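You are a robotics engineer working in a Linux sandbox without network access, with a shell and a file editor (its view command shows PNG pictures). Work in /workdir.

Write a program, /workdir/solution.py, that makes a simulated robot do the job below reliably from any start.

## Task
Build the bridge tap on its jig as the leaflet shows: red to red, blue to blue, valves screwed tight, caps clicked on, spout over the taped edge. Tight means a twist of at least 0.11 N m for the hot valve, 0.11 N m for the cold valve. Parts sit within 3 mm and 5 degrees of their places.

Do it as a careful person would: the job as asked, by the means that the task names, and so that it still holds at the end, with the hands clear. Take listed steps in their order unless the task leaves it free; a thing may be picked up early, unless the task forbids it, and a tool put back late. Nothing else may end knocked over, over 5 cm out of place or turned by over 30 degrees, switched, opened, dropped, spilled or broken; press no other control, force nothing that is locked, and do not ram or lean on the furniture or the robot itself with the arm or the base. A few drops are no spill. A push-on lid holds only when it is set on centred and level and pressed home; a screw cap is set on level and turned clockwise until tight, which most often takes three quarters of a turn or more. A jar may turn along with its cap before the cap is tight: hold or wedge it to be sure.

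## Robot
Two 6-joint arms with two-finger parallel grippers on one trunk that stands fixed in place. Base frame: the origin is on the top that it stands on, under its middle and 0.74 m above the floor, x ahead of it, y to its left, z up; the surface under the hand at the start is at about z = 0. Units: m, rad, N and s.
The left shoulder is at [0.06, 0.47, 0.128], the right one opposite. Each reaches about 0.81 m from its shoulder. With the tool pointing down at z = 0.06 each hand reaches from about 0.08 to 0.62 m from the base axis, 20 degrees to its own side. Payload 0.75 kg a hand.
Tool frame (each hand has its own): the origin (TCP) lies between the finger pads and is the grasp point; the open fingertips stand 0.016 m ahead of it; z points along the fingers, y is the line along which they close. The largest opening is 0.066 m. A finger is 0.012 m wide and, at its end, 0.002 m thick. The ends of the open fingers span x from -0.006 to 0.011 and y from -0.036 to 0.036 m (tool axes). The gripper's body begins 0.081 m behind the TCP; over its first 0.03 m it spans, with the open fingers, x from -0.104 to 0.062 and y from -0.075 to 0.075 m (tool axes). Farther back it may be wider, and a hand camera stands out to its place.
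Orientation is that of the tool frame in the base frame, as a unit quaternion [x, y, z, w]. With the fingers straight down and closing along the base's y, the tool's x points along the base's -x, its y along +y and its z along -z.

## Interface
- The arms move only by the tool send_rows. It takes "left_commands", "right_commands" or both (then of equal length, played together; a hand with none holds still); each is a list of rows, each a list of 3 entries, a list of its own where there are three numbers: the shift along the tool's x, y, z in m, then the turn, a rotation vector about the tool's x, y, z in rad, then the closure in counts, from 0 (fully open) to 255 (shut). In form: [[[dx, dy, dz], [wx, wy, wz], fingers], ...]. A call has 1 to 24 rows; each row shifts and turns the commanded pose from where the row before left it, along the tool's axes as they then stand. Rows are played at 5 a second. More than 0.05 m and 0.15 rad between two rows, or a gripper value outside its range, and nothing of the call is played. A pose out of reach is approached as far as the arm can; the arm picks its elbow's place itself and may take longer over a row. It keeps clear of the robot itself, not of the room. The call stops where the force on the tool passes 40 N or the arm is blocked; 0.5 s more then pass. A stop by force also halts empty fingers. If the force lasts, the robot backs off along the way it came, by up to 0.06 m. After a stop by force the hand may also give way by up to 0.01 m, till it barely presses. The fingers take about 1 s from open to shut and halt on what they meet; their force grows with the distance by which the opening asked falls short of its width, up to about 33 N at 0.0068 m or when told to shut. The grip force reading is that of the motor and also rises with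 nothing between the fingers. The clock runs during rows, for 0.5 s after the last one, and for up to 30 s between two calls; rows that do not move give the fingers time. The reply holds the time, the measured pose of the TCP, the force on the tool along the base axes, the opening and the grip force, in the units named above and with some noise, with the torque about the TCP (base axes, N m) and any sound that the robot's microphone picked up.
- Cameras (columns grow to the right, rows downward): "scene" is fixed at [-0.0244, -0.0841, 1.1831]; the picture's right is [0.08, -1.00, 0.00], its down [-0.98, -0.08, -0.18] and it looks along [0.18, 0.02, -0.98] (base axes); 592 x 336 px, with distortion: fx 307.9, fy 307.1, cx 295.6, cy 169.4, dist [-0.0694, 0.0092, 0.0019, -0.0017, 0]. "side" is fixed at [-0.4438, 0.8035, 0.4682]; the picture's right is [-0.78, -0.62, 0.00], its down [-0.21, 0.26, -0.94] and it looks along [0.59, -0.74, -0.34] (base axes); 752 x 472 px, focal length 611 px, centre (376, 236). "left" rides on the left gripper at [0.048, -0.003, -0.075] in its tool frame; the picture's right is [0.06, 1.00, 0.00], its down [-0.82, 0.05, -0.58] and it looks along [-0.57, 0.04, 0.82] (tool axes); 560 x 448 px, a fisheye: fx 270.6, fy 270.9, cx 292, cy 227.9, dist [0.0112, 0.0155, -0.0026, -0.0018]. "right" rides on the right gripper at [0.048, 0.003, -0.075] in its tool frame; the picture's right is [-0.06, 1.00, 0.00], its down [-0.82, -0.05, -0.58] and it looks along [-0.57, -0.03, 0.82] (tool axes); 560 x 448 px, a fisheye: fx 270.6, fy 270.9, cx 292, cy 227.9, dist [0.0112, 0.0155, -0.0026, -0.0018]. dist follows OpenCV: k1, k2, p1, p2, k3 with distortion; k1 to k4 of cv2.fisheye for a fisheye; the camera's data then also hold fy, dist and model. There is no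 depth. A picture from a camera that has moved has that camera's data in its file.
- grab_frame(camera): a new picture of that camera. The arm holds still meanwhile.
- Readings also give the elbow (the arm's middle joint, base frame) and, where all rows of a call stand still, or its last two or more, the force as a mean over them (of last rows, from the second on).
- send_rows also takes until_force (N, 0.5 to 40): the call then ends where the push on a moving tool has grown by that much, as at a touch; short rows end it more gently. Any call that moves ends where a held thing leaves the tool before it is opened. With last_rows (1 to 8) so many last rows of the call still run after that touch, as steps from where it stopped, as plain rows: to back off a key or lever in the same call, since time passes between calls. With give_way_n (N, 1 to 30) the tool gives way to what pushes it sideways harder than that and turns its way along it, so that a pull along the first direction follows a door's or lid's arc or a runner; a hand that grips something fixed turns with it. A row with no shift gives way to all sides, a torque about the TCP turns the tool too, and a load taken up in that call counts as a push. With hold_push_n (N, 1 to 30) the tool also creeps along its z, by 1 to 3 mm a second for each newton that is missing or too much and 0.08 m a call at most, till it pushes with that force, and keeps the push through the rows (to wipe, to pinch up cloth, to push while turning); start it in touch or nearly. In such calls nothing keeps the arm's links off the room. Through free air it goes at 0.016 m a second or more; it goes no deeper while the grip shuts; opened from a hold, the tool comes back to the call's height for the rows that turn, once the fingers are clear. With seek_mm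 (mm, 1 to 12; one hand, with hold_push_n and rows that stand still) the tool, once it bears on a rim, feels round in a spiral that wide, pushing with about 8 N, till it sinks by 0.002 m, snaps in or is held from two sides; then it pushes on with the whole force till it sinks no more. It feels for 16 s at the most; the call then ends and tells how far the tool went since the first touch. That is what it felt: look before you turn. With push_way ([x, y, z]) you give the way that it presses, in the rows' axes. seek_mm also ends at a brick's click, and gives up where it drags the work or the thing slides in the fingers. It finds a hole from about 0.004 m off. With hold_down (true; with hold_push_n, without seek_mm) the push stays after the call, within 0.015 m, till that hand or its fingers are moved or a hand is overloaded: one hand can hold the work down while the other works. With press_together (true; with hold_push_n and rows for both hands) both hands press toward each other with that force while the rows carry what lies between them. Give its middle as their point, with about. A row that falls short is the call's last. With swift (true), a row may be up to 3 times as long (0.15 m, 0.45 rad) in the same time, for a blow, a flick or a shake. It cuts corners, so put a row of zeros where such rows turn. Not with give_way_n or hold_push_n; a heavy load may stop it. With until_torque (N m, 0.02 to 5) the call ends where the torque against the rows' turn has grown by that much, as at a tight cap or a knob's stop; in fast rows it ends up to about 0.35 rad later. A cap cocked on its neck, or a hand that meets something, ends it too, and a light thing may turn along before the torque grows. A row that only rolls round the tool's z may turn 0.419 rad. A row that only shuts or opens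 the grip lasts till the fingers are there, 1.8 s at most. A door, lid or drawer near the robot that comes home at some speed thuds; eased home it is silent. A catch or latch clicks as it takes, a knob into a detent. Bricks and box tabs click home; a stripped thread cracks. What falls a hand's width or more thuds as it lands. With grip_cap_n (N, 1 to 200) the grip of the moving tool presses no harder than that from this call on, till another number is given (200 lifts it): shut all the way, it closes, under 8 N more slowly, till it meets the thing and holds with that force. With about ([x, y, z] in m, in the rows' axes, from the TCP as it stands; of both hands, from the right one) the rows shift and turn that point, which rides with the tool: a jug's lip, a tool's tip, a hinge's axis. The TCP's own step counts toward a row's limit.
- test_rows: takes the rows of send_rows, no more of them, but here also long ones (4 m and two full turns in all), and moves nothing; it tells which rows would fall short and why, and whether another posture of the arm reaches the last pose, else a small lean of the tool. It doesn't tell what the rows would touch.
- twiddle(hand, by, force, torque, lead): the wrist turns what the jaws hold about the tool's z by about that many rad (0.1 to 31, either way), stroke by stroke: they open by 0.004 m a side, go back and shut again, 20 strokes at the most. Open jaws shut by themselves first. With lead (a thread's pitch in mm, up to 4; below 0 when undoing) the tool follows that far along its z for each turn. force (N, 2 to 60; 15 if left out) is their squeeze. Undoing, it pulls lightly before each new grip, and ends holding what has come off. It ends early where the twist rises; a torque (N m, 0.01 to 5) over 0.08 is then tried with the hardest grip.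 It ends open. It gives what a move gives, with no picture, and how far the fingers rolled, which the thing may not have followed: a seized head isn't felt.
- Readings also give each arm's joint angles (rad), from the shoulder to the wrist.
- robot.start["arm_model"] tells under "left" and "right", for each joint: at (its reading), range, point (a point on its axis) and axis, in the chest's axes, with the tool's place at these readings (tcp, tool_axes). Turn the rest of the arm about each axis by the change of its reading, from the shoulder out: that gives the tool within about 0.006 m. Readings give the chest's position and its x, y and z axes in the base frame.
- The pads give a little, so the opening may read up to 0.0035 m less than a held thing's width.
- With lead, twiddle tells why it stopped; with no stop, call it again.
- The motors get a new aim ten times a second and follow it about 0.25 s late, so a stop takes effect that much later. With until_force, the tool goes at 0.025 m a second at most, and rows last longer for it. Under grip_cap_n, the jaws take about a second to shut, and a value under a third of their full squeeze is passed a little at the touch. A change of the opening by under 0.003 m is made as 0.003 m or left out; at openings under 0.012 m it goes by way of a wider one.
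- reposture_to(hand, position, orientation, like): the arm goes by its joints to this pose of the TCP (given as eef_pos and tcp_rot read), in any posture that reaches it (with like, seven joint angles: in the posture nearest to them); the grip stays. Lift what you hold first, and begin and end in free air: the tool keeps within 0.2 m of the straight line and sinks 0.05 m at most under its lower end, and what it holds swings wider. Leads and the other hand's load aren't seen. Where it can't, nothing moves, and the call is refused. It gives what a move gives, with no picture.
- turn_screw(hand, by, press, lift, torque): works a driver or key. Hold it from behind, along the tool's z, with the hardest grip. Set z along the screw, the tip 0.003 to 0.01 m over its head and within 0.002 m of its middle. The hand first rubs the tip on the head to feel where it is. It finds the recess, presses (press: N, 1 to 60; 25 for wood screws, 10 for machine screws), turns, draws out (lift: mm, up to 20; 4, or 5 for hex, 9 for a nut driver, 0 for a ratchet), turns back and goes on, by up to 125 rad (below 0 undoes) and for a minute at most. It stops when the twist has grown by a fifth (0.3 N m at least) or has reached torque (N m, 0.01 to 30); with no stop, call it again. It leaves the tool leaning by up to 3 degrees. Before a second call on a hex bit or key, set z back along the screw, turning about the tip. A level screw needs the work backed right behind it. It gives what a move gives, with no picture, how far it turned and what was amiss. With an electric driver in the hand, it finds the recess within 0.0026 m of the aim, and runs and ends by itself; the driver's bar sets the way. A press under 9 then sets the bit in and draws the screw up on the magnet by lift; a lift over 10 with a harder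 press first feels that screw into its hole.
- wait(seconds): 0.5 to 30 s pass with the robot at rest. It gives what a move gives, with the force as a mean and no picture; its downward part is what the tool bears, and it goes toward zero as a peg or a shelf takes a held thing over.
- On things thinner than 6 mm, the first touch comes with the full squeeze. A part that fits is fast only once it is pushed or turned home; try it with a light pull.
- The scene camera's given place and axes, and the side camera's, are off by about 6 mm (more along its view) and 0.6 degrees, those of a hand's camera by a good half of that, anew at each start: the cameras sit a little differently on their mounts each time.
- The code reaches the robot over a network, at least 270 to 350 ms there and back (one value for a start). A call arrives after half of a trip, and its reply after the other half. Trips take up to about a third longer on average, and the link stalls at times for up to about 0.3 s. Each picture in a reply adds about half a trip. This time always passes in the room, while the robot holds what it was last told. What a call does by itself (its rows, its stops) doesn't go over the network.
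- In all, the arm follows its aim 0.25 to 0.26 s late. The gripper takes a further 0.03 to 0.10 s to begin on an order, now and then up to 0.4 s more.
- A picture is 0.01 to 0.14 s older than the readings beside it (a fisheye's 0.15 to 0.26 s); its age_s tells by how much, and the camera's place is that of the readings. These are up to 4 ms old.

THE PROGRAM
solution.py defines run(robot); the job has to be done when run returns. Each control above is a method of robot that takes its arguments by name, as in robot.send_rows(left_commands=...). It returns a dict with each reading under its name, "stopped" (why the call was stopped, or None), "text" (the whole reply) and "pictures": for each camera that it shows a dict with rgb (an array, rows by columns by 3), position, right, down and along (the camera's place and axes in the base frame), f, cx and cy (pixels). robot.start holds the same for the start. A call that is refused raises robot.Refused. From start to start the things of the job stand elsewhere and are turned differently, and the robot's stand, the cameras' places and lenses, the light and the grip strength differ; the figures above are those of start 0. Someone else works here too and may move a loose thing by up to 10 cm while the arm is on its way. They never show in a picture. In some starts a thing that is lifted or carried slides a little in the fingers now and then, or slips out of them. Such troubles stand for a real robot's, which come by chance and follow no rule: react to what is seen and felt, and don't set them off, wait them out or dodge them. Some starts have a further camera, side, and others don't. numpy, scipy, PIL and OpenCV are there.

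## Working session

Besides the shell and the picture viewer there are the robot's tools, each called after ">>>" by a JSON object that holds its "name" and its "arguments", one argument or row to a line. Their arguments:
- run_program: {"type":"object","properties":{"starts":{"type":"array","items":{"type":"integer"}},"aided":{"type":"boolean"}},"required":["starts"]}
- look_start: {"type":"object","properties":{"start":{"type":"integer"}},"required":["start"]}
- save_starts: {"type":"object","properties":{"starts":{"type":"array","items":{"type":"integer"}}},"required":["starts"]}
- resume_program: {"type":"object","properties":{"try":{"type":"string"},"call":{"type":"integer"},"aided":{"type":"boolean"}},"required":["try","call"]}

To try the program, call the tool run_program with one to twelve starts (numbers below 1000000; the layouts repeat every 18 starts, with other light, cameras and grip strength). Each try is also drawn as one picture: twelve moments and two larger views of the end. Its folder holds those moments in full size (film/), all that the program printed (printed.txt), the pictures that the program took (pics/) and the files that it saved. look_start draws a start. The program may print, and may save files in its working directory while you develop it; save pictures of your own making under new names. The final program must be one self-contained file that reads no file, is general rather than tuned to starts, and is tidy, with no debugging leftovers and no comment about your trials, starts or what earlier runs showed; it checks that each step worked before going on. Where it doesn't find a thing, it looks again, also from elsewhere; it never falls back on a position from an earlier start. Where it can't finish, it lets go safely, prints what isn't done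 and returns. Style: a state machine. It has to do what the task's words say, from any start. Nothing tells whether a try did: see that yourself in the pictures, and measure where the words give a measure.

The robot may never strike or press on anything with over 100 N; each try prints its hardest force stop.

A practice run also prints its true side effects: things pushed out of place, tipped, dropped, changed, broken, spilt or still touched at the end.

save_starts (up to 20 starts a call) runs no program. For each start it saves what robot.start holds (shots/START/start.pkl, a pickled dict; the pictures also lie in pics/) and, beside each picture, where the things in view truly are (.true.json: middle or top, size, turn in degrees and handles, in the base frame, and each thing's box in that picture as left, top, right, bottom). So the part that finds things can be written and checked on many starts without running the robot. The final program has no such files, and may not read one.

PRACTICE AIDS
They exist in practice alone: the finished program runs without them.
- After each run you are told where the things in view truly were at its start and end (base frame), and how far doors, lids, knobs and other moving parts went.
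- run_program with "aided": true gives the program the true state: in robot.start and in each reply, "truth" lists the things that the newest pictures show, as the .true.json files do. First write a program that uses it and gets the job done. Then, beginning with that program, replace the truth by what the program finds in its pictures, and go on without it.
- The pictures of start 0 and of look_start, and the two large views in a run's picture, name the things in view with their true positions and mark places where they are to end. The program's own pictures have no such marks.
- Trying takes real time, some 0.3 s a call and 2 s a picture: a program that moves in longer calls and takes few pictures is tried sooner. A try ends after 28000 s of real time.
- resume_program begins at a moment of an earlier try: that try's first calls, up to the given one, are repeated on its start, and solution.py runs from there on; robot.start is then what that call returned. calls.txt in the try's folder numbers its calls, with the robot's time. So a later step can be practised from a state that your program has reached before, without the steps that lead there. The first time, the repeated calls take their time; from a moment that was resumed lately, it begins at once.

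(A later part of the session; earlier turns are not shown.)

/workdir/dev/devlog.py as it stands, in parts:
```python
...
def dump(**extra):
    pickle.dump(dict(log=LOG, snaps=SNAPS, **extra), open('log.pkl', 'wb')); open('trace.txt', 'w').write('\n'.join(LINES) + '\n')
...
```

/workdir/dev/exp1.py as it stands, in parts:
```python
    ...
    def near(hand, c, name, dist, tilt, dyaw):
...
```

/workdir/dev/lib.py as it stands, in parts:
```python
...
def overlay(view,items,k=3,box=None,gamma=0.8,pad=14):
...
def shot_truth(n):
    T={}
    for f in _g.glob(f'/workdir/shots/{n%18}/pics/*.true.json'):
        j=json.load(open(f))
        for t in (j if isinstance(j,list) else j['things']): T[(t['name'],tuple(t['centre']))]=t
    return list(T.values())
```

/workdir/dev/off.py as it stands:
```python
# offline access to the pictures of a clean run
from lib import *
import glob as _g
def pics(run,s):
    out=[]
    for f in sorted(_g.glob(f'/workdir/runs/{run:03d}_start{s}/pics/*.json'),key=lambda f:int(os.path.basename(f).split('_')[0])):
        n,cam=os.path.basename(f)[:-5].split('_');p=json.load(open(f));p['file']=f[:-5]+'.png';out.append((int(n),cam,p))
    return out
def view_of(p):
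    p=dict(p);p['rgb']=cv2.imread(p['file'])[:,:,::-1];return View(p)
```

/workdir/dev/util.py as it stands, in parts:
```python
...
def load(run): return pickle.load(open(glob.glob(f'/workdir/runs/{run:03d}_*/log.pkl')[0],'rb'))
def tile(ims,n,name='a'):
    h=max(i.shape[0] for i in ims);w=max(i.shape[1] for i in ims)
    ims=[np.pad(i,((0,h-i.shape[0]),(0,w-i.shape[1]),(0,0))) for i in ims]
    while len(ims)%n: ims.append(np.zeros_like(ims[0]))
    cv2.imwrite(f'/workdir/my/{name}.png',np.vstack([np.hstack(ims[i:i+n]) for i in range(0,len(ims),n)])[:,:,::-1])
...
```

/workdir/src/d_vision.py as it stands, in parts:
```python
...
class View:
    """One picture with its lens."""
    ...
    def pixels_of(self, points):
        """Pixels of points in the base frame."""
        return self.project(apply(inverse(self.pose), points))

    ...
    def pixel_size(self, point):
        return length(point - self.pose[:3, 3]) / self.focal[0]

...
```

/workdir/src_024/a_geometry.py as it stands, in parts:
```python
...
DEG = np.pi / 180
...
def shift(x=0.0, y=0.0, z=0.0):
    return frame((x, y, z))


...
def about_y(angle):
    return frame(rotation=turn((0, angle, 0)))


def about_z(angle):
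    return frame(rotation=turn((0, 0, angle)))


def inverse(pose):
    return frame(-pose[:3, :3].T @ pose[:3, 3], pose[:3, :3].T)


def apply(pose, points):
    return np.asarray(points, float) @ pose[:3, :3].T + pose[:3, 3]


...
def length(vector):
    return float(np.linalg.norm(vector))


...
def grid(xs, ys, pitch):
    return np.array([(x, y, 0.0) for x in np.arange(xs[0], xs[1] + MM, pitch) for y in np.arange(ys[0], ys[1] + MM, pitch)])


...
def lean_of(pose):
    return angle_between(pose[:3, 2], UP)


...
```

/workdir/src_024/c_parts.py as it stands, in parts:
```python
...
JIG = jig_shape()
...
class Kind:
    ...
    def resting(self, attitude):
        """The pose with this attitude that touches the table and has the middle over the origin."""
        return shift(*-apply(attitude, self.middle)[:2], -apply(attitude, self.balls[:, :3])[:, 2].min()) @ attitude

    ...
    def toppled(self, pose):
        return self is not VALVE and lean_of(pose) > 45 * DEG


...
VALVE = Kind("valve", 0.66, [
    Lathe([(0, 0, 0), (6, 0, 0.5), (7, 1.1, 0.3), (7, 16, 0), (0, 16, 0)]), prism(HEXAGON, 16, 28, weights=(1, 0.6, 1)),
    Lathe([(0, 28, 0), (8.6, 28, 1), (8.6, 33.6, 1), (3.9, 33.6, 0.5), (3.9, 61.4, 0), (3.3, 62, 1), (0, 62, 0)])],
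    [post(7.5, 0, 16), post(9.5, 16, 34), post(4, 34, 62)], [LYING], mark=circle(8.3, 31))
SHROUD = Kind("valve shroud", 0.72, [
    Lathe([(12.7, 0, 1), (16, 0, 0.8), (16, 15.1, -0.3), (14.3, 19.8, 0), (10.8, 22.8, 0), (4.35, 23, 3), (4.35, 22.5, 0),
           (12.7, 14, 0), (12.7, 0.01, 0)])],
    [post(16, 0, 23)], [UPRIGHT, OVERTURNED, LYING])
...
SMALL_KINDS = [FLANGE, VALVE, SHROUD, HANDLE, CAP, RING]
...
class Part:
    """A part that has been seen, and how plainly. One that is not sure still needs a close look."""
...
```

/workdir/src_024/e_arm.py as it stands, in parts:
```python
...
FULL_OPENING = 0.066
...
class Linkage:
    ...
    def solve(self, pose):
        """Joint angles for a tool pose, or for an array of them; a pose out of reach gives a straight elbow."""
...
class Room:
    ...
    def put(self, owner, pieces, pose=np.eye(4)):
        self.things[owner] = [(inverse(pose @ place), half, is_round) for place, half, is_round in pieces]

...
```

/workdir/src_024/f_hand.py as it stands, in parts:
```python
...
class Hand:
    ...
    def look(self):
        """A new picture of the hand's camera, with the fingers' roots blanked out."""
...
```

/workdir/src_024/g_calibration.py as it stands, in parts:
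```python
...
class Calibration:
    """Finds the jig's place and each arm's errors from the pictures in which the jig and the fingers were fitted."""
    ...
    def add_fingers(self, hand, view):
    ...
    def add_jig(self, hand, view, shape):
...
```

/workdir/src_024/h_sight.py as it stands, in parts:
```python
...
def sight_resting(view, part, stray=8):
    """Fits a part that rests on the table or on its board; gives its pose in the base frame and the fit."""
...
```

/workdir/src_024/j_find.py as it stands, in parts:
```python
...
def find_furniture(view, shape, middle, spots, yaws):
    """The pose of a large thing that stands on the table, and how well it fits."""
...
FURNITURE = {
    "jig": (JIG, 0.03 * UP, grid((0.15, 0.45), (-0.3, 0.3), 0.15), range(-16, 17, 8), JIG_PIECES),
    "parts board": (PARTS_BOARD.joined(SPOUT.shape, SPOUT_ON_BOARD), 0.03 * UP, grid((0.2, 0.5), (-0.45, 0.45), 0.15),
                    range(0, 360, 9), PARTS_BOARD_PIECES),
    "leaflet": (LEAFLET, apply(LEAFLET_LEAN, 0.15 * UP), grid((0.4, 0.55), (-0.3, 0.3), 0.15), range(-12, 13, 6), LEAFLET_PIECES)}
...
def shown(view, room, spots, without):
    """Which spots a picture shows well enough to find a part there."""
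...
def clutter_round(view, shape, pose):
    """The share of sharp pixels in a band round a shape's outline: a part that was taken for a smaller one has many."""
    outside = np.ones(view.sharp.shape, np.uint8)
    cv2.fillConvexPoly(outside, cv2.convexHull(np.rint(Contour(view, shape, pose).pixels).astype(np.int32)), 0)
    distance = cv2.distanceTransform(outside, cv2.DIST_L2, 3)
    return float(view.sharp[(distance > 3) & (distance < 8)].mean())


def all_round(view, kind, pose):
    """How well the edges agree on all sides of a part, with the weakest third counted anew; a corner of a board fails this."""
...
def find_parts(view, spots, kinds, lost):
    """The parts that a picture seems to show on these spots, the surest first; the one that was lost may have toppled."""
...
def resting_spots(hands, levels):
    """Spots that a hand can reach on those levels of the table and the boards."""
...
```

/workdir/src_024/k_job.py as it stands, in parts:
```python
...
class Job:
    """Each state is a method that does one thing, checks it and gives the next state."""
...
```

View /workdir/my/b.png

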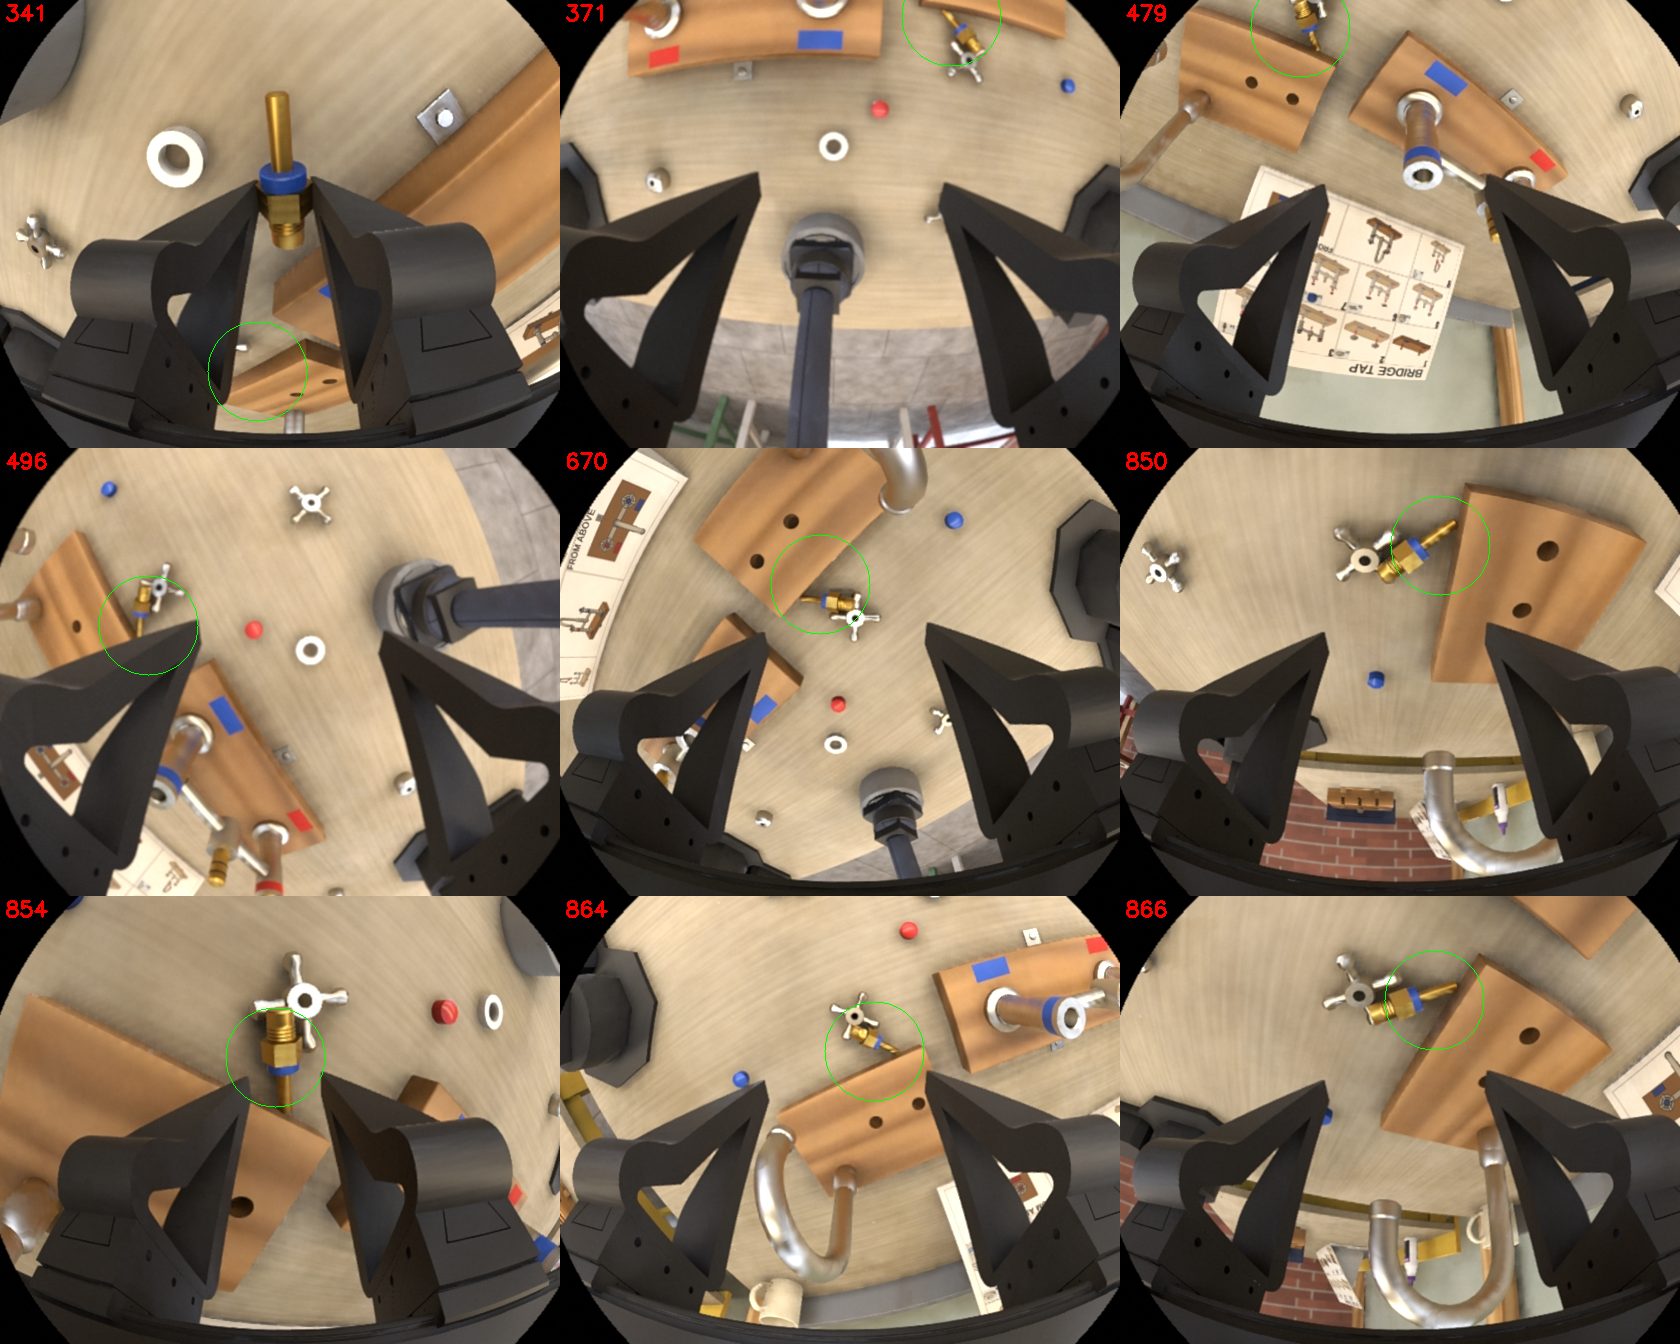

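>>> {"name": "save_starts", "arguments": {
  "starts": [111,114]
}}

```text
shots/111: start.pkl, pics/000_scene.true.json, pics/000_right.true.json, pics/000_left.true.json, pics/000_side.true.json
shots/114: start.pkl, pics/000_scene.true.json, pics/000_right.true.json, pics/000_left.true.json, pics/000_side.true.json
```

```bash
cd /workdir; cat src/g_calibration.py src/b_shapes.py; cat dev/topple.py | head -60; ls dev
```

```text
# ---------------------------------------------------------------- calibration on the jig

def root_of(information):
    values, vectors = np.linalg.eigh(information)
    return (vectors * np.sqrt(np.maximum(values, 0))).T


def loosened(information, slack):
    """An information matrix with some covariance added."""
    return np.linalg.inv(np.linalg.inv(information + np.linalg.inv(spread(100, 30))) + slack)


class Calibration:
    """Finds the jig's place and each arm's errors from the pictures in which the jig and the fingers were fitted."""

    def __init__(self, hands, jig):
        self.hands, self.first_guess, self.jig = hands, jig, jig
        self.sightings = {hand: [] for hand in hands}
        self.mounts = {hand: [] for hand in hands}
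        self.values = np.zeros(3 + 18 * len(hands))
        self.spreads = np.concatenate([[0.015, 0.015, 0.05]] + [ERROR_SPREAD] * len(hands))

    def add_fingers(self, hand, view):
        shape, guess = finger_shape(view.opening), inverse(hand.mount)
        moves = [shift(x * MM, y * MM, z * MM) for x in (-4, 0, 4) for y in (-4, 0, 4) for z in range(-12, 13, 4)]
        start = max((hit for move in moves for hit in slide_shape(view, shape, move @ guess, 6)), key=lambda hit: hit[0])[1]
        doubt = carry(hand.mount) @ spread(5, 0.3) @ carry(hand.mount).T
        fit = fit_shape(view, shape, guess, doubt, start, (6, 4, 3, 2, 1.5))
        if fit.score > 0.7:
            self.mounts[hand].append((inverse(fit.pose), root_of(loosened(fit.information, spread(0.5, 0.3)))))

    def add_jig(self, hand, view, shape):
        guess = inverse(view.pose) @ self.jig
        rolls, depths, radius = ((-9, -6, -3, 0, 3, 6, 9), (-24, -12, 0, 12, 24), 60) if len(self.sightings[hand]) < 2 \
            else ((-2, 0, 2), (-10, 0, 10), 30)
        hits = [hit for roll in rolls for depth in depths
                for hit in slide_shape(view, shape, about_z(roll * DEG) @ shift(z=depth * MM) @ guess, radius, 1, view.screens)]
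        fits = [fit_shape(view, shape, start, spread(30, 5), None, (9, 7, 5, 4, 3, 2, 1.5), view.screens)
                for _, start in sorted(hits, key=lambda hit: -hit[0])[:3]]
        fit = max(fits, key=lambda fit: fit.score, default=Fit(guess))
        if fit.score > 0.68 and fit.count > 90:
            self.sightings[hand].append((view.joints, fit.pose, root_of(loosened(fit.information, spread(0.3, 0.08)))))
            self.solve()

    def residuals(self, hand, place, errors):
        jig = shift(place[0], place[1]) @ self.first_guess @ about_z(place[2])
        rows = [root @ twist_of(inverse(hand.camera_at(joints, errors) @ seen) @ jig)
                for joints, seen, root in self.sightings[hand]]
        rows += [root @ twist_of(mount @ inverse(hand.given_mount @ nudge(errors[6:12]))) for mount, root in self.mounts[hand]]
        return np.array(rows).reshape(-1, 6)

    def solve(self):
        for _ in range(3):
            matrix, vector = np.diag(self.spreads ** -2), -self.values / self.spreads ** 2
            for k, hand in enumerate(self.hands):
                index = np.r_[0:3, 3 + 18 * k:21 + 18 * k]
                values = self.values[index]
                rows = self.residuals(hand, values[:3], values[3:])
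                slopes = np.stack([(self.residuals(hand, v[:3], v[3:]) - rows).ravel() / 1e-6
                                   for v in values + 1e-6 * np.eye(21)], 1)
                misfit = np.square(rows).sum(1)
                weights = np.repeat(1 / (1 + misfit / (20 + 3 * np.median(misfit))), 6) if len(rows) else np.zeros(0)
                matrix[np.ix_(index, index)] += (slopes.T * weights) @ slopes
                vector[index] -= (slopes.T * weights) @ rows.ravel()
            self.values = self.values + np.linalg.solve(matrix, vector)
        self.jig = shift(*self.values[:2]) @ self.first_guess @ about_z(self.values[2])
        for k, hand in enumerate(self.hands):
            hand.errors = self.values[3 + 18 * k:21 + 18 * k].copy()


# ---------------------------------------------------------------- solids and their visible edges

GAP = 0.15 * MM


class Lathe:
    """A solid of revolution. Its outline runs from the foot outward and up, as (radius, height, edge weight) in mm.

    A weight below 0 marks a smooth bend, which shows only where the line of sight grazes it."""

    def __init__(self, outline, pose=None, pitch=2.0, side=1.0):
        outline = np.array(outline, float)
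        self.pose = np.eye(4) if pose is None else pose
        self.side = side
        radius, height = outline[:, 0] * MM, outline[:, 1] * MM
        self.r, self.z, self.dr, self.dz = radius[:-1], height[:-1], np.diff(radius), np.diff(height)
        self.normal = unit(np.stack([self.dz, -self.dr], 1))
        padded = np.vstack([self.normal[:1], self.normal, self.normal[-1:]])
        corner = unit(padded[:-1] + padded[1:])
        rims = []
        for i in np.nonzero(outline[:, 2])[0]:
            count = max(12, 4 * int(1.5 * outline[i, 0] / pitch + 0.37))
            angle = (np.arange(count) + 0.5) * 2 * np.pi / count
            out = np.stack([np.cos(angle), np.sin(angle), 0 * angle], 1)
            rims.append(np.column_stack([out * radius[i] + UP * height[i], np.cross(UP, out),
                                         out * corner[i, 0] + UP * corner[i, 1], np.full(count, outline[i, 2]),
                                         *[out * face[0] + UP * face[1] for face in padded[i:i + 2]]]))
        self.rims = np.vstack(rims) if rims else np.zeros((0, 16))
        counts = (np.hypot(self.dr, self.dz) / (pitch * MM) + 0.37).astype(int) * (self.dz > 1e-9)
        self.band = np.repeat(np.arange(len(counts)), counts)
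        self.along = np.concatenate([(np.arange(n) + 0.5) / max(n, 1) for n in counts])

    def edges(self, eye):
        """Rows of point, tangent, outward direction and weight: the rims, and the flanks as seen from the eye."""
        i = self.band
        r, z = self.r[i] + self.along * self.dr[i], self.z[i] + self.along * self.dz[i]
        nr, nz = self.normal[i].T
        cosine = (r - nz / nr * (eye[2] - z)) / max(np.hypot(eye[0], eye[1]), 1e-9)
        rims, sight = self.rims[:, :10].copy(), eye - self.rims[:, :3]
        grazed = (self.rims[:, 10:13] * sight).sum(1) * (self.rims[:, 13:] * sight).sum(1) < 0
        rims[grazed, 9] = np.abs(rims[grazed, 9])
        rows = [rims]
        for sign in (1, -1):
            angle = np.arctan2(eye[1], eye[0]) + sign * np.arccos(np.clip(cosine, -1, 1))
            c, s = np.cos(angle), np.sin(angle)
            rows.append(np.column_stack([r * c, r * s, z, -nz * c, -nz * s, nr, nr * c, nr * s, nz,
                                         self.side * (np.abs(cosine) < 0.95)]))
        return np.vstack(rows)

    def hides(self, points, eye):
        d = eye - points
        flat = np.abs(self.dz) < 1e-9
        dd, pd = (d[:, :2] ** 2).sum(1)[:, None], (points[:, :2] * d[:, :2]).sum(1)[:, None]
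        pp = (points[:, :2] ** 2).sum(1)[:, None]
        pz, dz = points[:, 2:], np.where(np.abs(d[:, 2:]) < 1e-9, 1e-9, d[:, 2:])
        t = (self.z[flat] - pz) / dz
        share = (np.sqrt(np.maximum(pp + 2 * pd * t + dd * t * t, 0)) - self.r[flat]) / self.dr[flat]
        hit = ((t > 0) & (t < 1) & (share >= 0) & (share <= 1)).any(1)
        slope = self.dr[~flat] / self.dz[~flat]
        r0, r1 = self.r[~flat] + slope * (pz - self.z[~flat]), slope * dz
        a, b, c = dd - r1 * r1 + 1e-15, pd - r0 * r1, pp - r0 * r0
        square = b * b - a * c
        for sign in (1, -1):
            t = (-b + sign * np.sqrt(np.maximum(square, 0))) / a
            share = (pz + t * dz - self.z[~flat]) / self.dz[~flat]
            hit |= ((square > 0) & (t > 0) & (t < 1) & (share >= 0) & (share <= 1)).any(1)
        return hit


class Block:
    """The convex hull of some corners (mm), with those of its edges that show, as (corner, corner, weight)."""

    def __init__(self, corners, lines, pose=None, pitch=2.0):
        self.pose = np.eye(4) if pose is None else pose
        self.corners = np.array(corners, float) * MM
        planes = ConvexHull(self.corners).equations
        planes = planes[np.unique(planes.round(6), axis=0, return_index=True)[1]]
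        self.normals, self.limits = planes[:, :3], -planes[:, 3]
        rows = []
        for i, j, weight in lines:
            start, end = self.corners[i], self.corners[j]
            depth = self.limits - self.normals @ (start + end) / 2
            way = unit(self.normals[depth < depth.min() + 1e-5].sum(0))
            count = int(length(end - start) / (pitch * MM) + 0.37) if weight else 0
            rows += [[*(start + (end - start) * (k + 0.5) / count), *unit(end - start), *way, weight] for k in range(count)]
        self.rows = np.array(rows).reshape(-1, 10)

    def edges(self, eye):
        return self.rows.copy()

    def hides(self, points, eye):
        rate = (eye - points) @ self.normals.T + 1e-15
        t = (self.limits - points @ self.normals.T) / rate
        return np.where(rate < 0, t, 0).max(1).clip(0) < np.where(rate > 0, t, 1).min(1).clip(None, 1) - 1e-9


def prism(corners, low, high, pose=None, pitch=2.0, weights=(1, 1, 1), top=None):
    """A polygon drawn from one height to another; the weights are those of its foot, side and top edges."""
    n = len(corners)
    lines = [line for i in range(n) for line in ((i, (i + 1) % n, weights[0]), (i, n + i, weights[1]),
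                                                 (n + i, n + (i + 1) % n, weights[2]))]
    return Block([(*c, low) for c in corners] + [(*c, high) for c in top or corners], lines, pose, pitch)


def rectangle(x, y, wide, deep):
    return [(x - wide / 2, y - deep / 2), (x + wide / 2, y - deep / 2), (x + wide / 2, y + deep / 2),
            (x - wide / 2, y + deep / 2)]


class Shape:
    """Solids that move as one."""

    def __init__(self, solids):
        self.solids = [(solid, solid.pose, inverse(solid.pose)) for solid in solids]

    def joined(self, other, pose):
        both = Shape([])
        both.solids = self.solids + [(solid, pose @ place, back @ inverse(pose)) for solid, place, back in other.solids]
        return both

    def edges(self, eye):
        parts = []
        for solid, place, back in self.solids:
            rows = solid.edges(apply(back, eye))
            rows[:, :9] = (rows[:, :9].reshape(-1, 3) @ place[:3, :3].T).reshape(-1, 9)
            rows[:, :3] += place[:3, 3]
            parts.append(rows)
        return np.vstack(parts)

    def hides(self, points, eye):
        hidden = np.zeros(len(points), bool)
        for solid, _, back in self.solids:
            hidden[~hidden] = solid.hides(apply(back, points[~hidden]), apply(back, eye))
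        return hidden

    def visible_edges(self, eye):
        rows = self.edges(eye)
        rows = rows[rows[:, 9] > 0]
        return rows[~self.hides(rows[:, :3] + GAP * rows[:, 6:9], eye)]


def box(x, y, z, pose=np.eye(4)):
    """An obstacle that spans these ranges (mm) in a frame."""
    low, high = np.array([x, y, z], float).T * MM
    return pose @ frame((low + high) / 2), (high - low) / 2, False


def post(radius, low, high, pose=np.eye(4)):
    """A round obstacle (mm) about a frame's z."""
    return pose @ shift(z=(low + high) / 2 * MM), np.array([radius, radius, (high - low) / 2]) * MM, True
QUEUE = [(0, 0, 106), (7, 0, 106), (5, 0, 90), (9, 0, 90), (5, 1, 90), (10, 0, 90), (5, 'last', 180), (10, 'last', 180)]
class ToppleJob(DevJob):
    target = None
    def choose(self):
        if not QUEUE:
            self.target = None; say('QUEUE DONE'); return None
        self.room.put("table", TABLE_PIECES); self.lost = None
        for part in [part for part in self.parts if not part.sure]: self.forget(part)
        idx, which, self.target = QUEUE.pop(0); self.step = self.steps[idx]; self.step.troubles = 0
        parts = self.loose(self.step)[0]
        parts = [p for p in parts if lean_of(p.pose) < 0.5] if which != 'last' else [p for p in parts if 1 < lean_of(p.pose) < 2]
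        if not parts: say('SKIP', idx); return self.choose
        self.step.part = parts[0]
        return self.plan
    def plan(self):
        part = self.part; kind = part.kind; pinch = RIGHTING_PINCHES[kind]; moves = []
        rest = kind.resting(about_y(self.target * DEG))
        spots = [s @ inverse(resting_poses(part)[0]) for s in free_spots(self.room, part)[:200:7]]
        for hand in self.hands:
            taking = grasp_prices(hand, part, pinch, part.pose)
            for spot in spots[:12]:
                for yaw in range(0, 360, 45):
                    goal = shift(*spot[:2, 3]) @ about_z(yaw * DEG) @ rest
                    moves.append(Move(hand, kind, pinch, taking, grasp_prices(hand, part, pinch, goal), goal, False))
        self.move = cheapest(moves)
        if not np.isfinite(self.move.price): say('NO WAY'); return self.choose
        return self.approach
    def set_down(self):
        part = self.part; super().set_down(); self.step.part = part
        for distance, slant in ((0.3, 0), (0.3, 30), (0.2, 45), (0.17, 10), (0.17, 30)):
            self.step.troubles += 1
            if self.look_at(self.part.middle, distance, slant * DEG, [self.part]):
                self.robot.tag = 'photo:' + self.step.name; self.hand.look()
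        self.step.troubles = 0
        t = truth_near(self, self.part.kind, self.part.middle); say('  NOW', t and (t['name'], t['centre'], t['tilt'], t['yaw']))
        return self.doubt()
_resume = resume
def resume(robot):
    job = _resume(robot); job.__class__ = ToppleJob; job.boards = []; return job
aided.py
base0.py
calib.pkl
calls.py
d1.py
d10.py
d11.py
d12.py
d13.py
d2.py
d3.py
d4.py
d5.py
d6.py
d7.py
d8.py
d9.py
devlog.py
e1.py
e2.py
e3.py
e4.py
e5.py
ed1.py
ed2.py
exp1.py
exp2.py
exp3.py
exp4.py
exp5.py
exp6.py
exp_common.py
f.txt
fake.py
l.txt
lib.py
mc.py
mk.sh
mkexp.py
mkres.py
off.py
p1.py
p10.py
p11.py
p12.py
p13.py
p14.py
p15.py
p2.py
p3.py
p4.py
p5.py
p6.py
p7.py
p8.py
p9.py
q1.py
q2.py
q3.py
q4.py
q5.py
r.txt
refit.py
s1.py
s2.py
scenes.pkl
show.py
snap.py
sub.py
surveys.pkl
surveys.py
t1.py
t10.py
t11.py
t12.py
t13.py
t14.py
t15.py
t16.py
t17.py
t18.py
t19.py
t2.py
t20.py
t21.py
t22.py
t23.py
t3.py
t4.py
t5.py
t6.py
t7.py
t8.py
t9.py
t_cal.py
t_cal2.py
t_cal3.py
t_fing.py
t_fing2.py
t_fric.py
t_jig.py
topple.py
topple2.py
toppled.pkl
tr1.py
tr2.py
truthy.py
util.py
```

```bash
cd /workdir/dev; cat >> off.py <<'EOF'
class StartOnly:
    Refused=RuntimeError
    def __init__(s,n): s.start=pickle.load(open(f'/workdir/shots/{n}/start.pkl','rb'))
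def hand_view(job,cam,p,opening=FULL_OPENING):
    hand=job.hands[cam=='right'];pic=dict(p);pic['rgb']=cv2.imread(p['file'])[:,:,::-1]
    hand.joints=hand.linkage.solve(View(pic).told@inverse(hand.given_mount));hand.reply[cam+'_grip_width']=opening
    hand.robot.grab_frame=lambda camera:dict(pictures={camera:pic})
    return hand,hand.look()
def rebuild(run,s):
    """a Job with the furniture and the calibration of a clean run"""
    f=f'/workdir/dev/cal_{run}_{s}.pkl';job=Job(StartOnly(s));L=pics(run,s)
    if not os.path.exists(f):
        v=view_of(next(p for n,c,p in L if c=='scene' and n>0));F={k:find_furniture(v,*FURNITURE[k][:4])[0] for k in FURNITURE}
        cal=Calibration(job.hands,F['jig']);cnt={'left':0,'right':0};last=None
        for n,c,p in L:
            if n==0 or c not in cnt: continue
            if cnt[c]>=7 or (c=='left' and cnt['right']): continue
            cnt[c]+=1;hand,v=hand_view(job,c,p)
            if len(cal.mounts[hand])<2: cal.add_fingers(hand,v)
            cal.add_jig(hand,v,JIG)
        E=cal.jig@inverse(F['jig']);pickle.dump((cal.jig,{k:E@x for k,x in F.items()},[h.errors for h in job.hands]),open(f,'wb'))
    job.jig,job.furniture,errs=pickle.load(open(f,'rb'))
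    for h,e in zip(job.hands,errs): h.errors=e
    for k,x in job.furniture.items(): job.room.put(k,FURNITURE[k][-1],x)
    return job,{n:(c,p) for n,c,p in L}
EOF
cat > u1.py <<'EOF'
from off import *
job,L=rebuild(24,114);P=np.array([0.111,0.065,0.015]);ims=[]
print(job.jig[:3,3])
for n in (570,574,579,581,587,590,592,692,699,914,920):
    hand,v=hand_view(job,*L[n],0.047 if n in(570,574) else FULL_OPENING)
    best=[]
    for yaw in range(0,360,15):
      for tilt in (90,):
        pose=shift(*P[:2])@about_z(yaw*DEG)@SHROUD.resting(about_y(tilt*DEG))
        q,fit=sight_resting(v,Part(SHROUD,pose),4)
        if fit.count: best.append((fit.score,q,fit))
    best.sort(key=lambda b:-b[0])
    print(n,'%.0f mm'%(length(v.pose[:3,3]-P)*1e3),[(round(s,2),round(np.degrees(np.arctan2(q[1,2],q[0,2]))),round(lean_of(q)/DEG)) for s,q,f in best[:6]])
    s,q,f=best[0];print('   mid',apply(q,SHROUD.middle)*1e3,'score/cl %.2f clutter %.2f allround %.2f'%(s/SHROUD.clarity,clutter_round(v,SHROUD.shape,f.pose),all_round(v,SHROUD,f.pose)))
    px=v.pixels_of(P[None])[0];r=int(0.028/v.pixel_size(P));box=[int(max(px[0]-r,0)),int(max(px[1]-r,0)),int(px[0]+r),int(px[1]+r)]
    k=280/(2*r);ims+=[overlay(v,[],k,box),overlay(v,[(SHROUD.shape,f.pose,v.screens)],k,box)]
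tile(ims,6)
EOF
python3 u1.py
```

```text
[0.285 0.048 0.   ]
570 167 mm [(0.63, -133, 90), (0.63, -133, 90), (0.63, -132, 90), (0.62, -132, 90), (0.52, 48, 92), (0.52, 49, 91)]
   mid [106.444  63.653  15.245] score/cl 0.88 clutter 0.19 allround 0.55
574 135 mm [(0.69, -133, 91), (0.68, -134, 91), (0.68, -134, 91), (0.68, -134, 91), (0.68, -134, 91), (0.49, 128, 91)]
   mid [105.833  63.317  14.548] score/cl 0.95 clutter 0.12 allround 1.04
579 292 mm [(0.65, 145, 90), (0.65, 139, 89), (0.65, 141, 89), (0.64, 138, 89), (0.58, 45, 90), (0.57, 50, 90)]
   mid [112.478  66.284  15.813] score/cl 0.91 clutter 0.17 allround 0.63
581 175 mm [(0.68, -141, 85), (0.61, -142, 85), (0.61, -134, 90), (0.61, -134, 90), (0.61, -135, 90), (0.51, 48, 96)]
   mid [104.46   62.295  14.896] score/cl 0.94 clutter 0.24 allround 0.48
587 172 mm [(0.53, 39, 98), (0.52, -136, 87), (0.52, -136, 86), (0.52, -133, 90), (0.51, -137, 87), (0.5, 38, 96)]
   mid [107.457  63.864  14.712] score/cl 0.74 clutter 0.10 allround 0.64
590 303 mm [(0.76, -133, 88), (0.76, -134, 88), (0.75, -132, 88), (0.72, -136, 88), (0.69, -129, 88), (0.51, -43, 90)]
   mid [106.008  62.778  15.256] score/cl 1.06 clutter 0.00 allround 1.23
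592 307 mm [(0.5, -126, 91), (0.44, -139, 92), (0.43, -134, 91), (0.34, -35, 87), (0.33, 64, 91), (0.33, -22, 85)]
   mid [109.055  66.929  15.744] score/cl 0.69 clutter 0.04 allround 0.31
692 291 mm [(0.56, 45, 88), (0.54, -135, 87), (0.54, -134, 88), (0.52, -136, 87), (0.52, -135, 87), (0.51, 56, 91)]
   mid [108.597  64.213  16.307] score/cl 0.78 clutter 0.08 allround 0.75
699 318 mm [(0.62, -135, 87), (0.61, -133, 87), (0.6, -139, 87), (0.53, 168, 93), (0.49, -143, 88), (0.49, 166, 93)]
   mid [106.146  63.333  15.916] score/cl 0.86 clutter 0.13 allround 0.41
914 294 mm [(0.56, -124, 89), (0.56, 50, 91), (0.55, 44, 93), (0.54, -133, 89), (0.53, -135, 89), (0.5, -180, 85)]
   mid [111.863  58.529  15.954] score/cl 0.78 clutter 0.17 allround 0.41
920 283 mm [(0.67, -132, 87), (0.66, -133, 87), (0.66, -131, 88), (0.65, -134, 87), (0.64, -130, 88), (0.63, -33, 93)]
   mid [107.064  62.406  15.946] score/cl 0.94 clutter 0.20 allround 0.74
```

View /workdir/my/a.png

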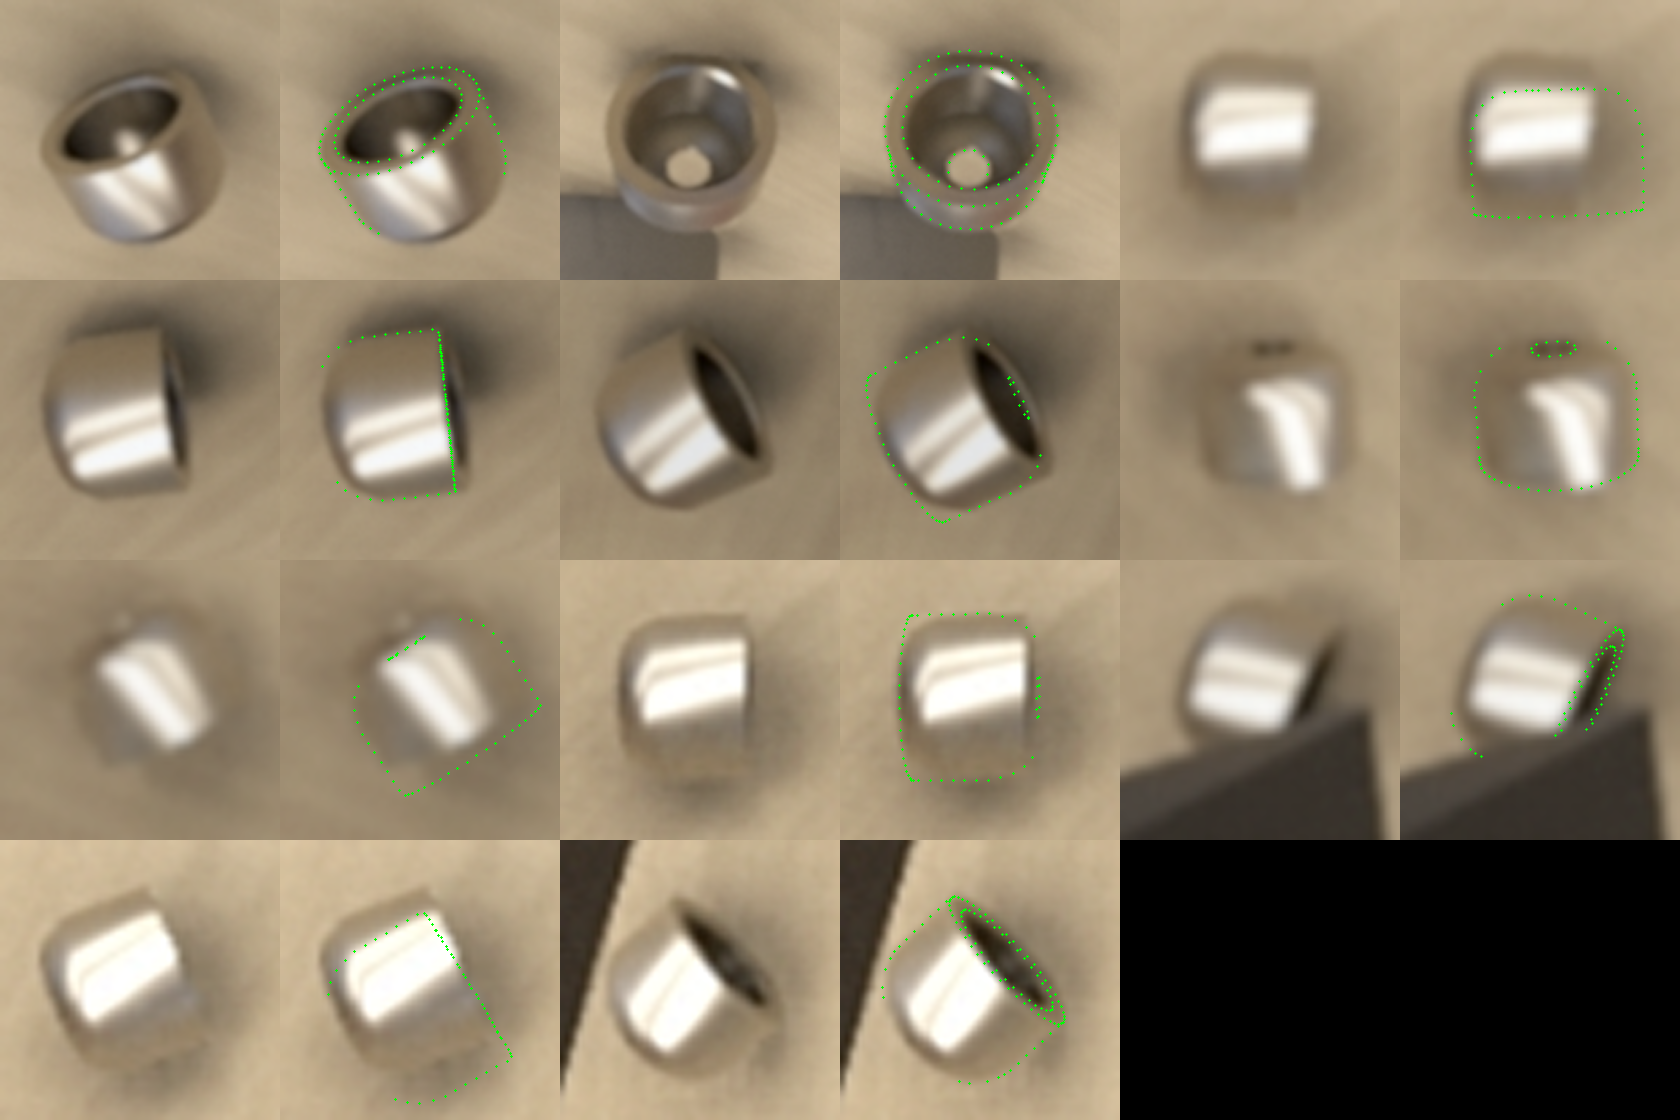

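```bash
cd /workdir/dev; cat > u1.py <<'EOF'
from off import *
job,L=rebuild(24,114);P=np.array([0.108,0.064,0.015]);ims=[]
for n in (570,574,579,581,587,590,592,692,699,914,920):
    hand,v=hand_view(job,*L[n],0.047 if n in(570,574) else FULL_OPENING)
    row=[];B=[]
    for tilt in (80,90,100,110,120):
        pose=shift(*P[:2])@about_z(-133*DEG)@SHROUD.resting(about_y(tilt*DEG))
        q,fit=sight_resting(v,Part(SHROUD,pose),4);row.append(f'{tilt}: {fit.score:.2f} ({lean_of(q)/DEG:.0f})');B.append((fit.score,q,fit))
    s,q,f=max(B,key=lambda b:b[0]);print(n,*row,apply(q,SHROUD.middle)*1e3,'clutter %.2f'%clutter_round(v,SHROUD.shape,f.pose))
    px=v.pixels_of(P[None])[0];r=int(0.028/v.pixel_size(P));box=[int(max(px[0]-r,0)),int(max(px[1]-r,0)),int(px[0]+r),int(px[1]+r)]
    k=240/(2*r);ims+=[overlay(v,[(SHROUD.shape,f.pose,v.screens)],k,box)]
tile(ims,6)
EOF
python3 u1.py; python3 - <<'EOF'
import pickle
T=pickle.load(open('/workdir/dev/toppled.pkl','rb'));print(type(T),len(T));print({k:type(v) for k,v in T[0].items()} if isinstance(T[0],dict) else [type(x) for x in T[0]])
EOF
```

```text
570 80: 0.50 (85) 90: 0.63 (90) 100: 0.44 (94) 110: 0.29 (108) 120: 0.39 (122) [106.309  63.605  15.04 ] clutter 0.19
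574 80: 0.45 (81) 90: 0.68 (91) 100: 0.45 (98) 110: 0.41 (110) 120: 0.33 (120) [105.757  63.3    14.523] clutter 0.11
579 80: 0.74 (86) 90: 0.54 (91) 100: 0.53 (91) 110: 0.49 (93) 120: 0.24 (119) [106.174  62.434  17.351] clutter 0.00
581 80: 0.68 (81) 90: 0.62 (89) 100: 0.51 (91) 110: 0.30 (114) 120: 0.34 (122) [105.523  64.449  15.847] clutter 0.21
587 80: 0.47 (84) 90: 0.52 (86) 100: 0.48 (91) 110: 0.32 (111) 120: 0.30 (120) [105.946  62.123  14.659] clutter 0.09
590 80: 0.78 (81) 90: 0.76 (87) 100: 0.60 (103) 110: 0.59 (109) 120: 0.39 (113) [105.302  61.856  17.   ] clutter 0.00
592 80: 0.24 (81) 90: 0.42 (90) 100: 0.39 (100) 110: 0.37 (101) 120: 0.21 (119) [112.616  58.011  16.636] clutter 0.02
692 80: 0.70 (83) 90: 0.52 (87) 100: 0.44 (94) 110: 0.35 (111) 120: 0.33 (115) [112.17   58.193  17.622] clutter 0.15
699 80: 0.70 (78) 90: 0.63 (87) 100: 0.48 (91) 110: 0.39 (109) 120: 0.29 (122) [104.843  61.264  17.887] clutter 0.18
914 80: 0.75 (84) 90: 0.54 (89) 100: 0.48 (91) 110: 0.33 (109) 120: 0.29 (120) [106.949  62.057  17.298] clutter 0.11
920 80: 0.61 (76) 90: 0.68 (87) 100: 0.59 (90) 110: 0.40 (109) 120: 0.36 (120) [106.947  62.364  15.758] clutter 0.20
<class 'list'> 57
[<class 'dict'>, <class 'dict'>]
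```

View /workdir/my/a.png

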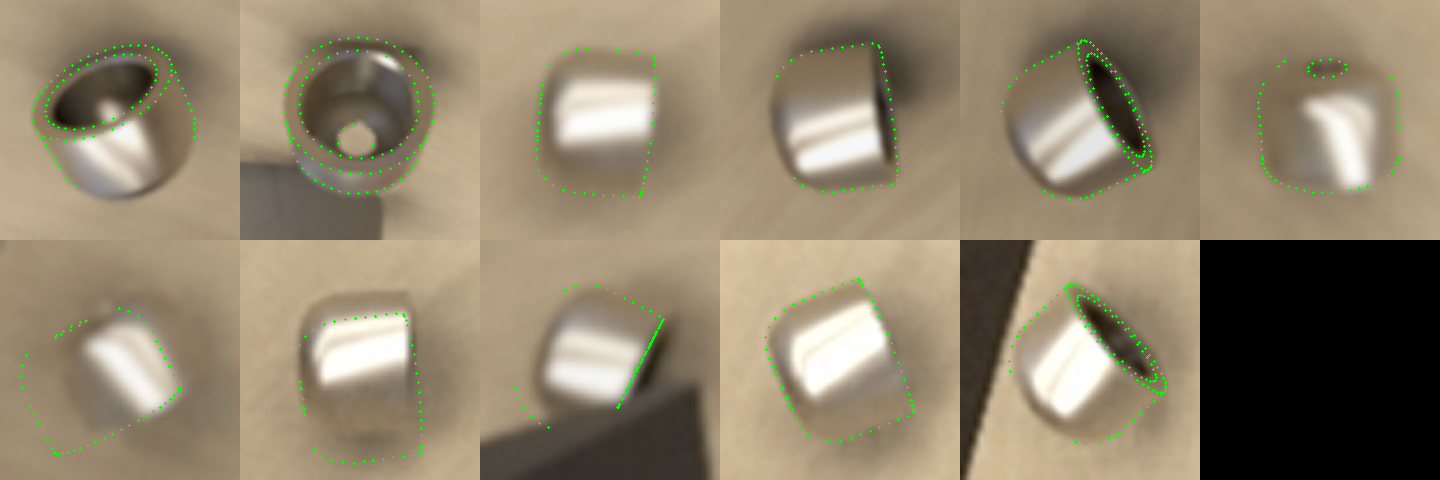

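```bash
cd /workdir/dev; cat > u2.py <<'EOF'
from off import *
import lib
def say(p): return f'{p.kind.name} {p.colour} {p.middle*1e3} lean {lean_of(p.pose)/DEG:.0f} dir {np.degrees(np.arctan2(p.pose[1,2],p.pose[0,2])):.0f} merit {p.merit:.2f}'
for s,P,kind,close,far in ((114,(0.106,0.063,0),SHROUD,(570,581,587),(579,585,590,592,613,692,699,914,920)),(111,(0.278,-0.139,0),VALVE,(850,866),(479,496,670,848,864,868))):
    job,L=rebuild(24,s);P=np.array(P);print(s,job.jig[:3,3],[t['centre'] for t in shot_truth(s) if 'jig' in t['name']][:1])
    lost=Part(kind,np.eye(4))
    for n in close:
        hand,v=hand_view(job,*L[n],0.047 if n==570 else FULL_OPENING)
        print(n,'close');[print('    ',say(p)) for p in find_parts(v,grid((-0.02,0.02),(-0.02,0.02),0.02)+P,SMALL_KINDS,lost)]
    spots=resting_spots(job.hands,[0])
    for n in far:
        hand,v=hand_view(job,*L[n]);c=shown(v,job.room,spots,['table']);near=np.linalg.norm(spots[c]-P,axis=1)
        print(n,'far',c.sum(),'nearest shown spot %.0f'%(near.min()*1e3));[print('    ',say(p)) for p in find_parts(v,spots[c],[kind],lost)]
EOF
python3 u2.py
```

```text
114 [0.285 0.048 0.   ] []
570 close
     valve shroud None [108.204  63.941  17.646] lean 90 dir -132 merit 0.75
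581 close
     valve shroud None [105.486  64.196  15.572] lean 89 dir -135 merit 0.70
587 close
     valve shroud None [105.787  62.774  15.428] lean 86 dir -136 merit 0.63
579 far 269 nearest shown spot 7
     valve shroud None [166.427 -65.72   11.487] lean 0 dir -60 merit 0.80
     valve shroud None [107.046  63.186  16.067] lean 90 dir 49 merit 0.74
585 far 286 nearest shown spot 7
     valve shroud None [167.552 -65.017  11.531] lean 0 dir 153 merit 0.71
     valve shroud None [106.467  59.963  15.606] lean 92 dir 129 merit 0.51
590 far 263 nearest shown spot 7
     valve shroud None [108.719  65.798  11.061] lean 176 dir -146 merit 0.54
592 far 236 nearest shown spot 7
613 far 294 nearest shown spot 7
     valve shroud None [166.31  -61.278  11.463] lean 0 dir 44 merit 0.65
     valve shroud None [237.171 138.444  16.504] lean 90 dir -180 merit 0.55
     valve shroud None [239.308 -37.218  16.105] lean 95 dir -0 merit 0.51
692 far 275 nearest shown spot 7
     valve shroud None [166.989 -56.944  15.912] lean 92 dir 82 merit 0.60
     valve shroud None [375.151 -82.451  15.55 ] lean 91 dir -118 merit 0.53
     valve shroud None [211.249  47.299  11.481] lean 0 dir -177 merit 0.51
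699 far 250 nearest shown spot 26
914 far 254 nearest shown spot 7
     valve shroud None [412.023  68.     15.753] lean 90 dir 99 merit 0.61
     valve shroud None [165.225 -64.174  11.532] lean 0 dir 58 merit 0.61
     valve shroud None [154.818 105.292  11.456] lean 0 dir -134 merit 0.57
920 far 407 nearest shown spot 14
     valve shroud None [106.94   62.353  15.682] lean 87 dir -132 merit 0.75
     valve shroud None [165.297 -65.672  11.412] lean 0 dir 77 merit 0.61
     valve shroud None [214.515  45.498  16.303] lean 91 dir -178 merit 0.59
111 [0.288 0.1   0.   ] []
850 close
     cross handle None [ 242.017 -148.6      8.013] lean 0 dir 118 merit 0.84
     valve blue [ 277.231 -139.559    9.902] lean 102 dir 42 merit 0.69
866 close
     cross handle None [ 242.091 -148.463    7.998] lean 0 dir -148 merit 0.80
     valve blue [ 278.234 -138.482   10.373] lean 96 dir 45 merit 0.60
479 far 135 nearest shown spot 19
     valve blue [ 279.895 -136.82     9.373] lean 88 dir 49 merit 0.52
496 far 277 nearest shown spot 2
670 far 309 nearest shown spot 2
     valve blue [ 277.742 -137.702    9.596] lean 95 dir 39 merit 0.51
848 far 320 nearest shown spot 2
     valve blue [ 278.725 -138.769   10.526] lean 96 dir 43 merit 0.52
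864 far 261 nearest shown spot 2
     valve blue [ 278.684 -137.316    9.611] lean 91 dir 42 merit 0.54
868 far 218 nearest shown spot 47
```

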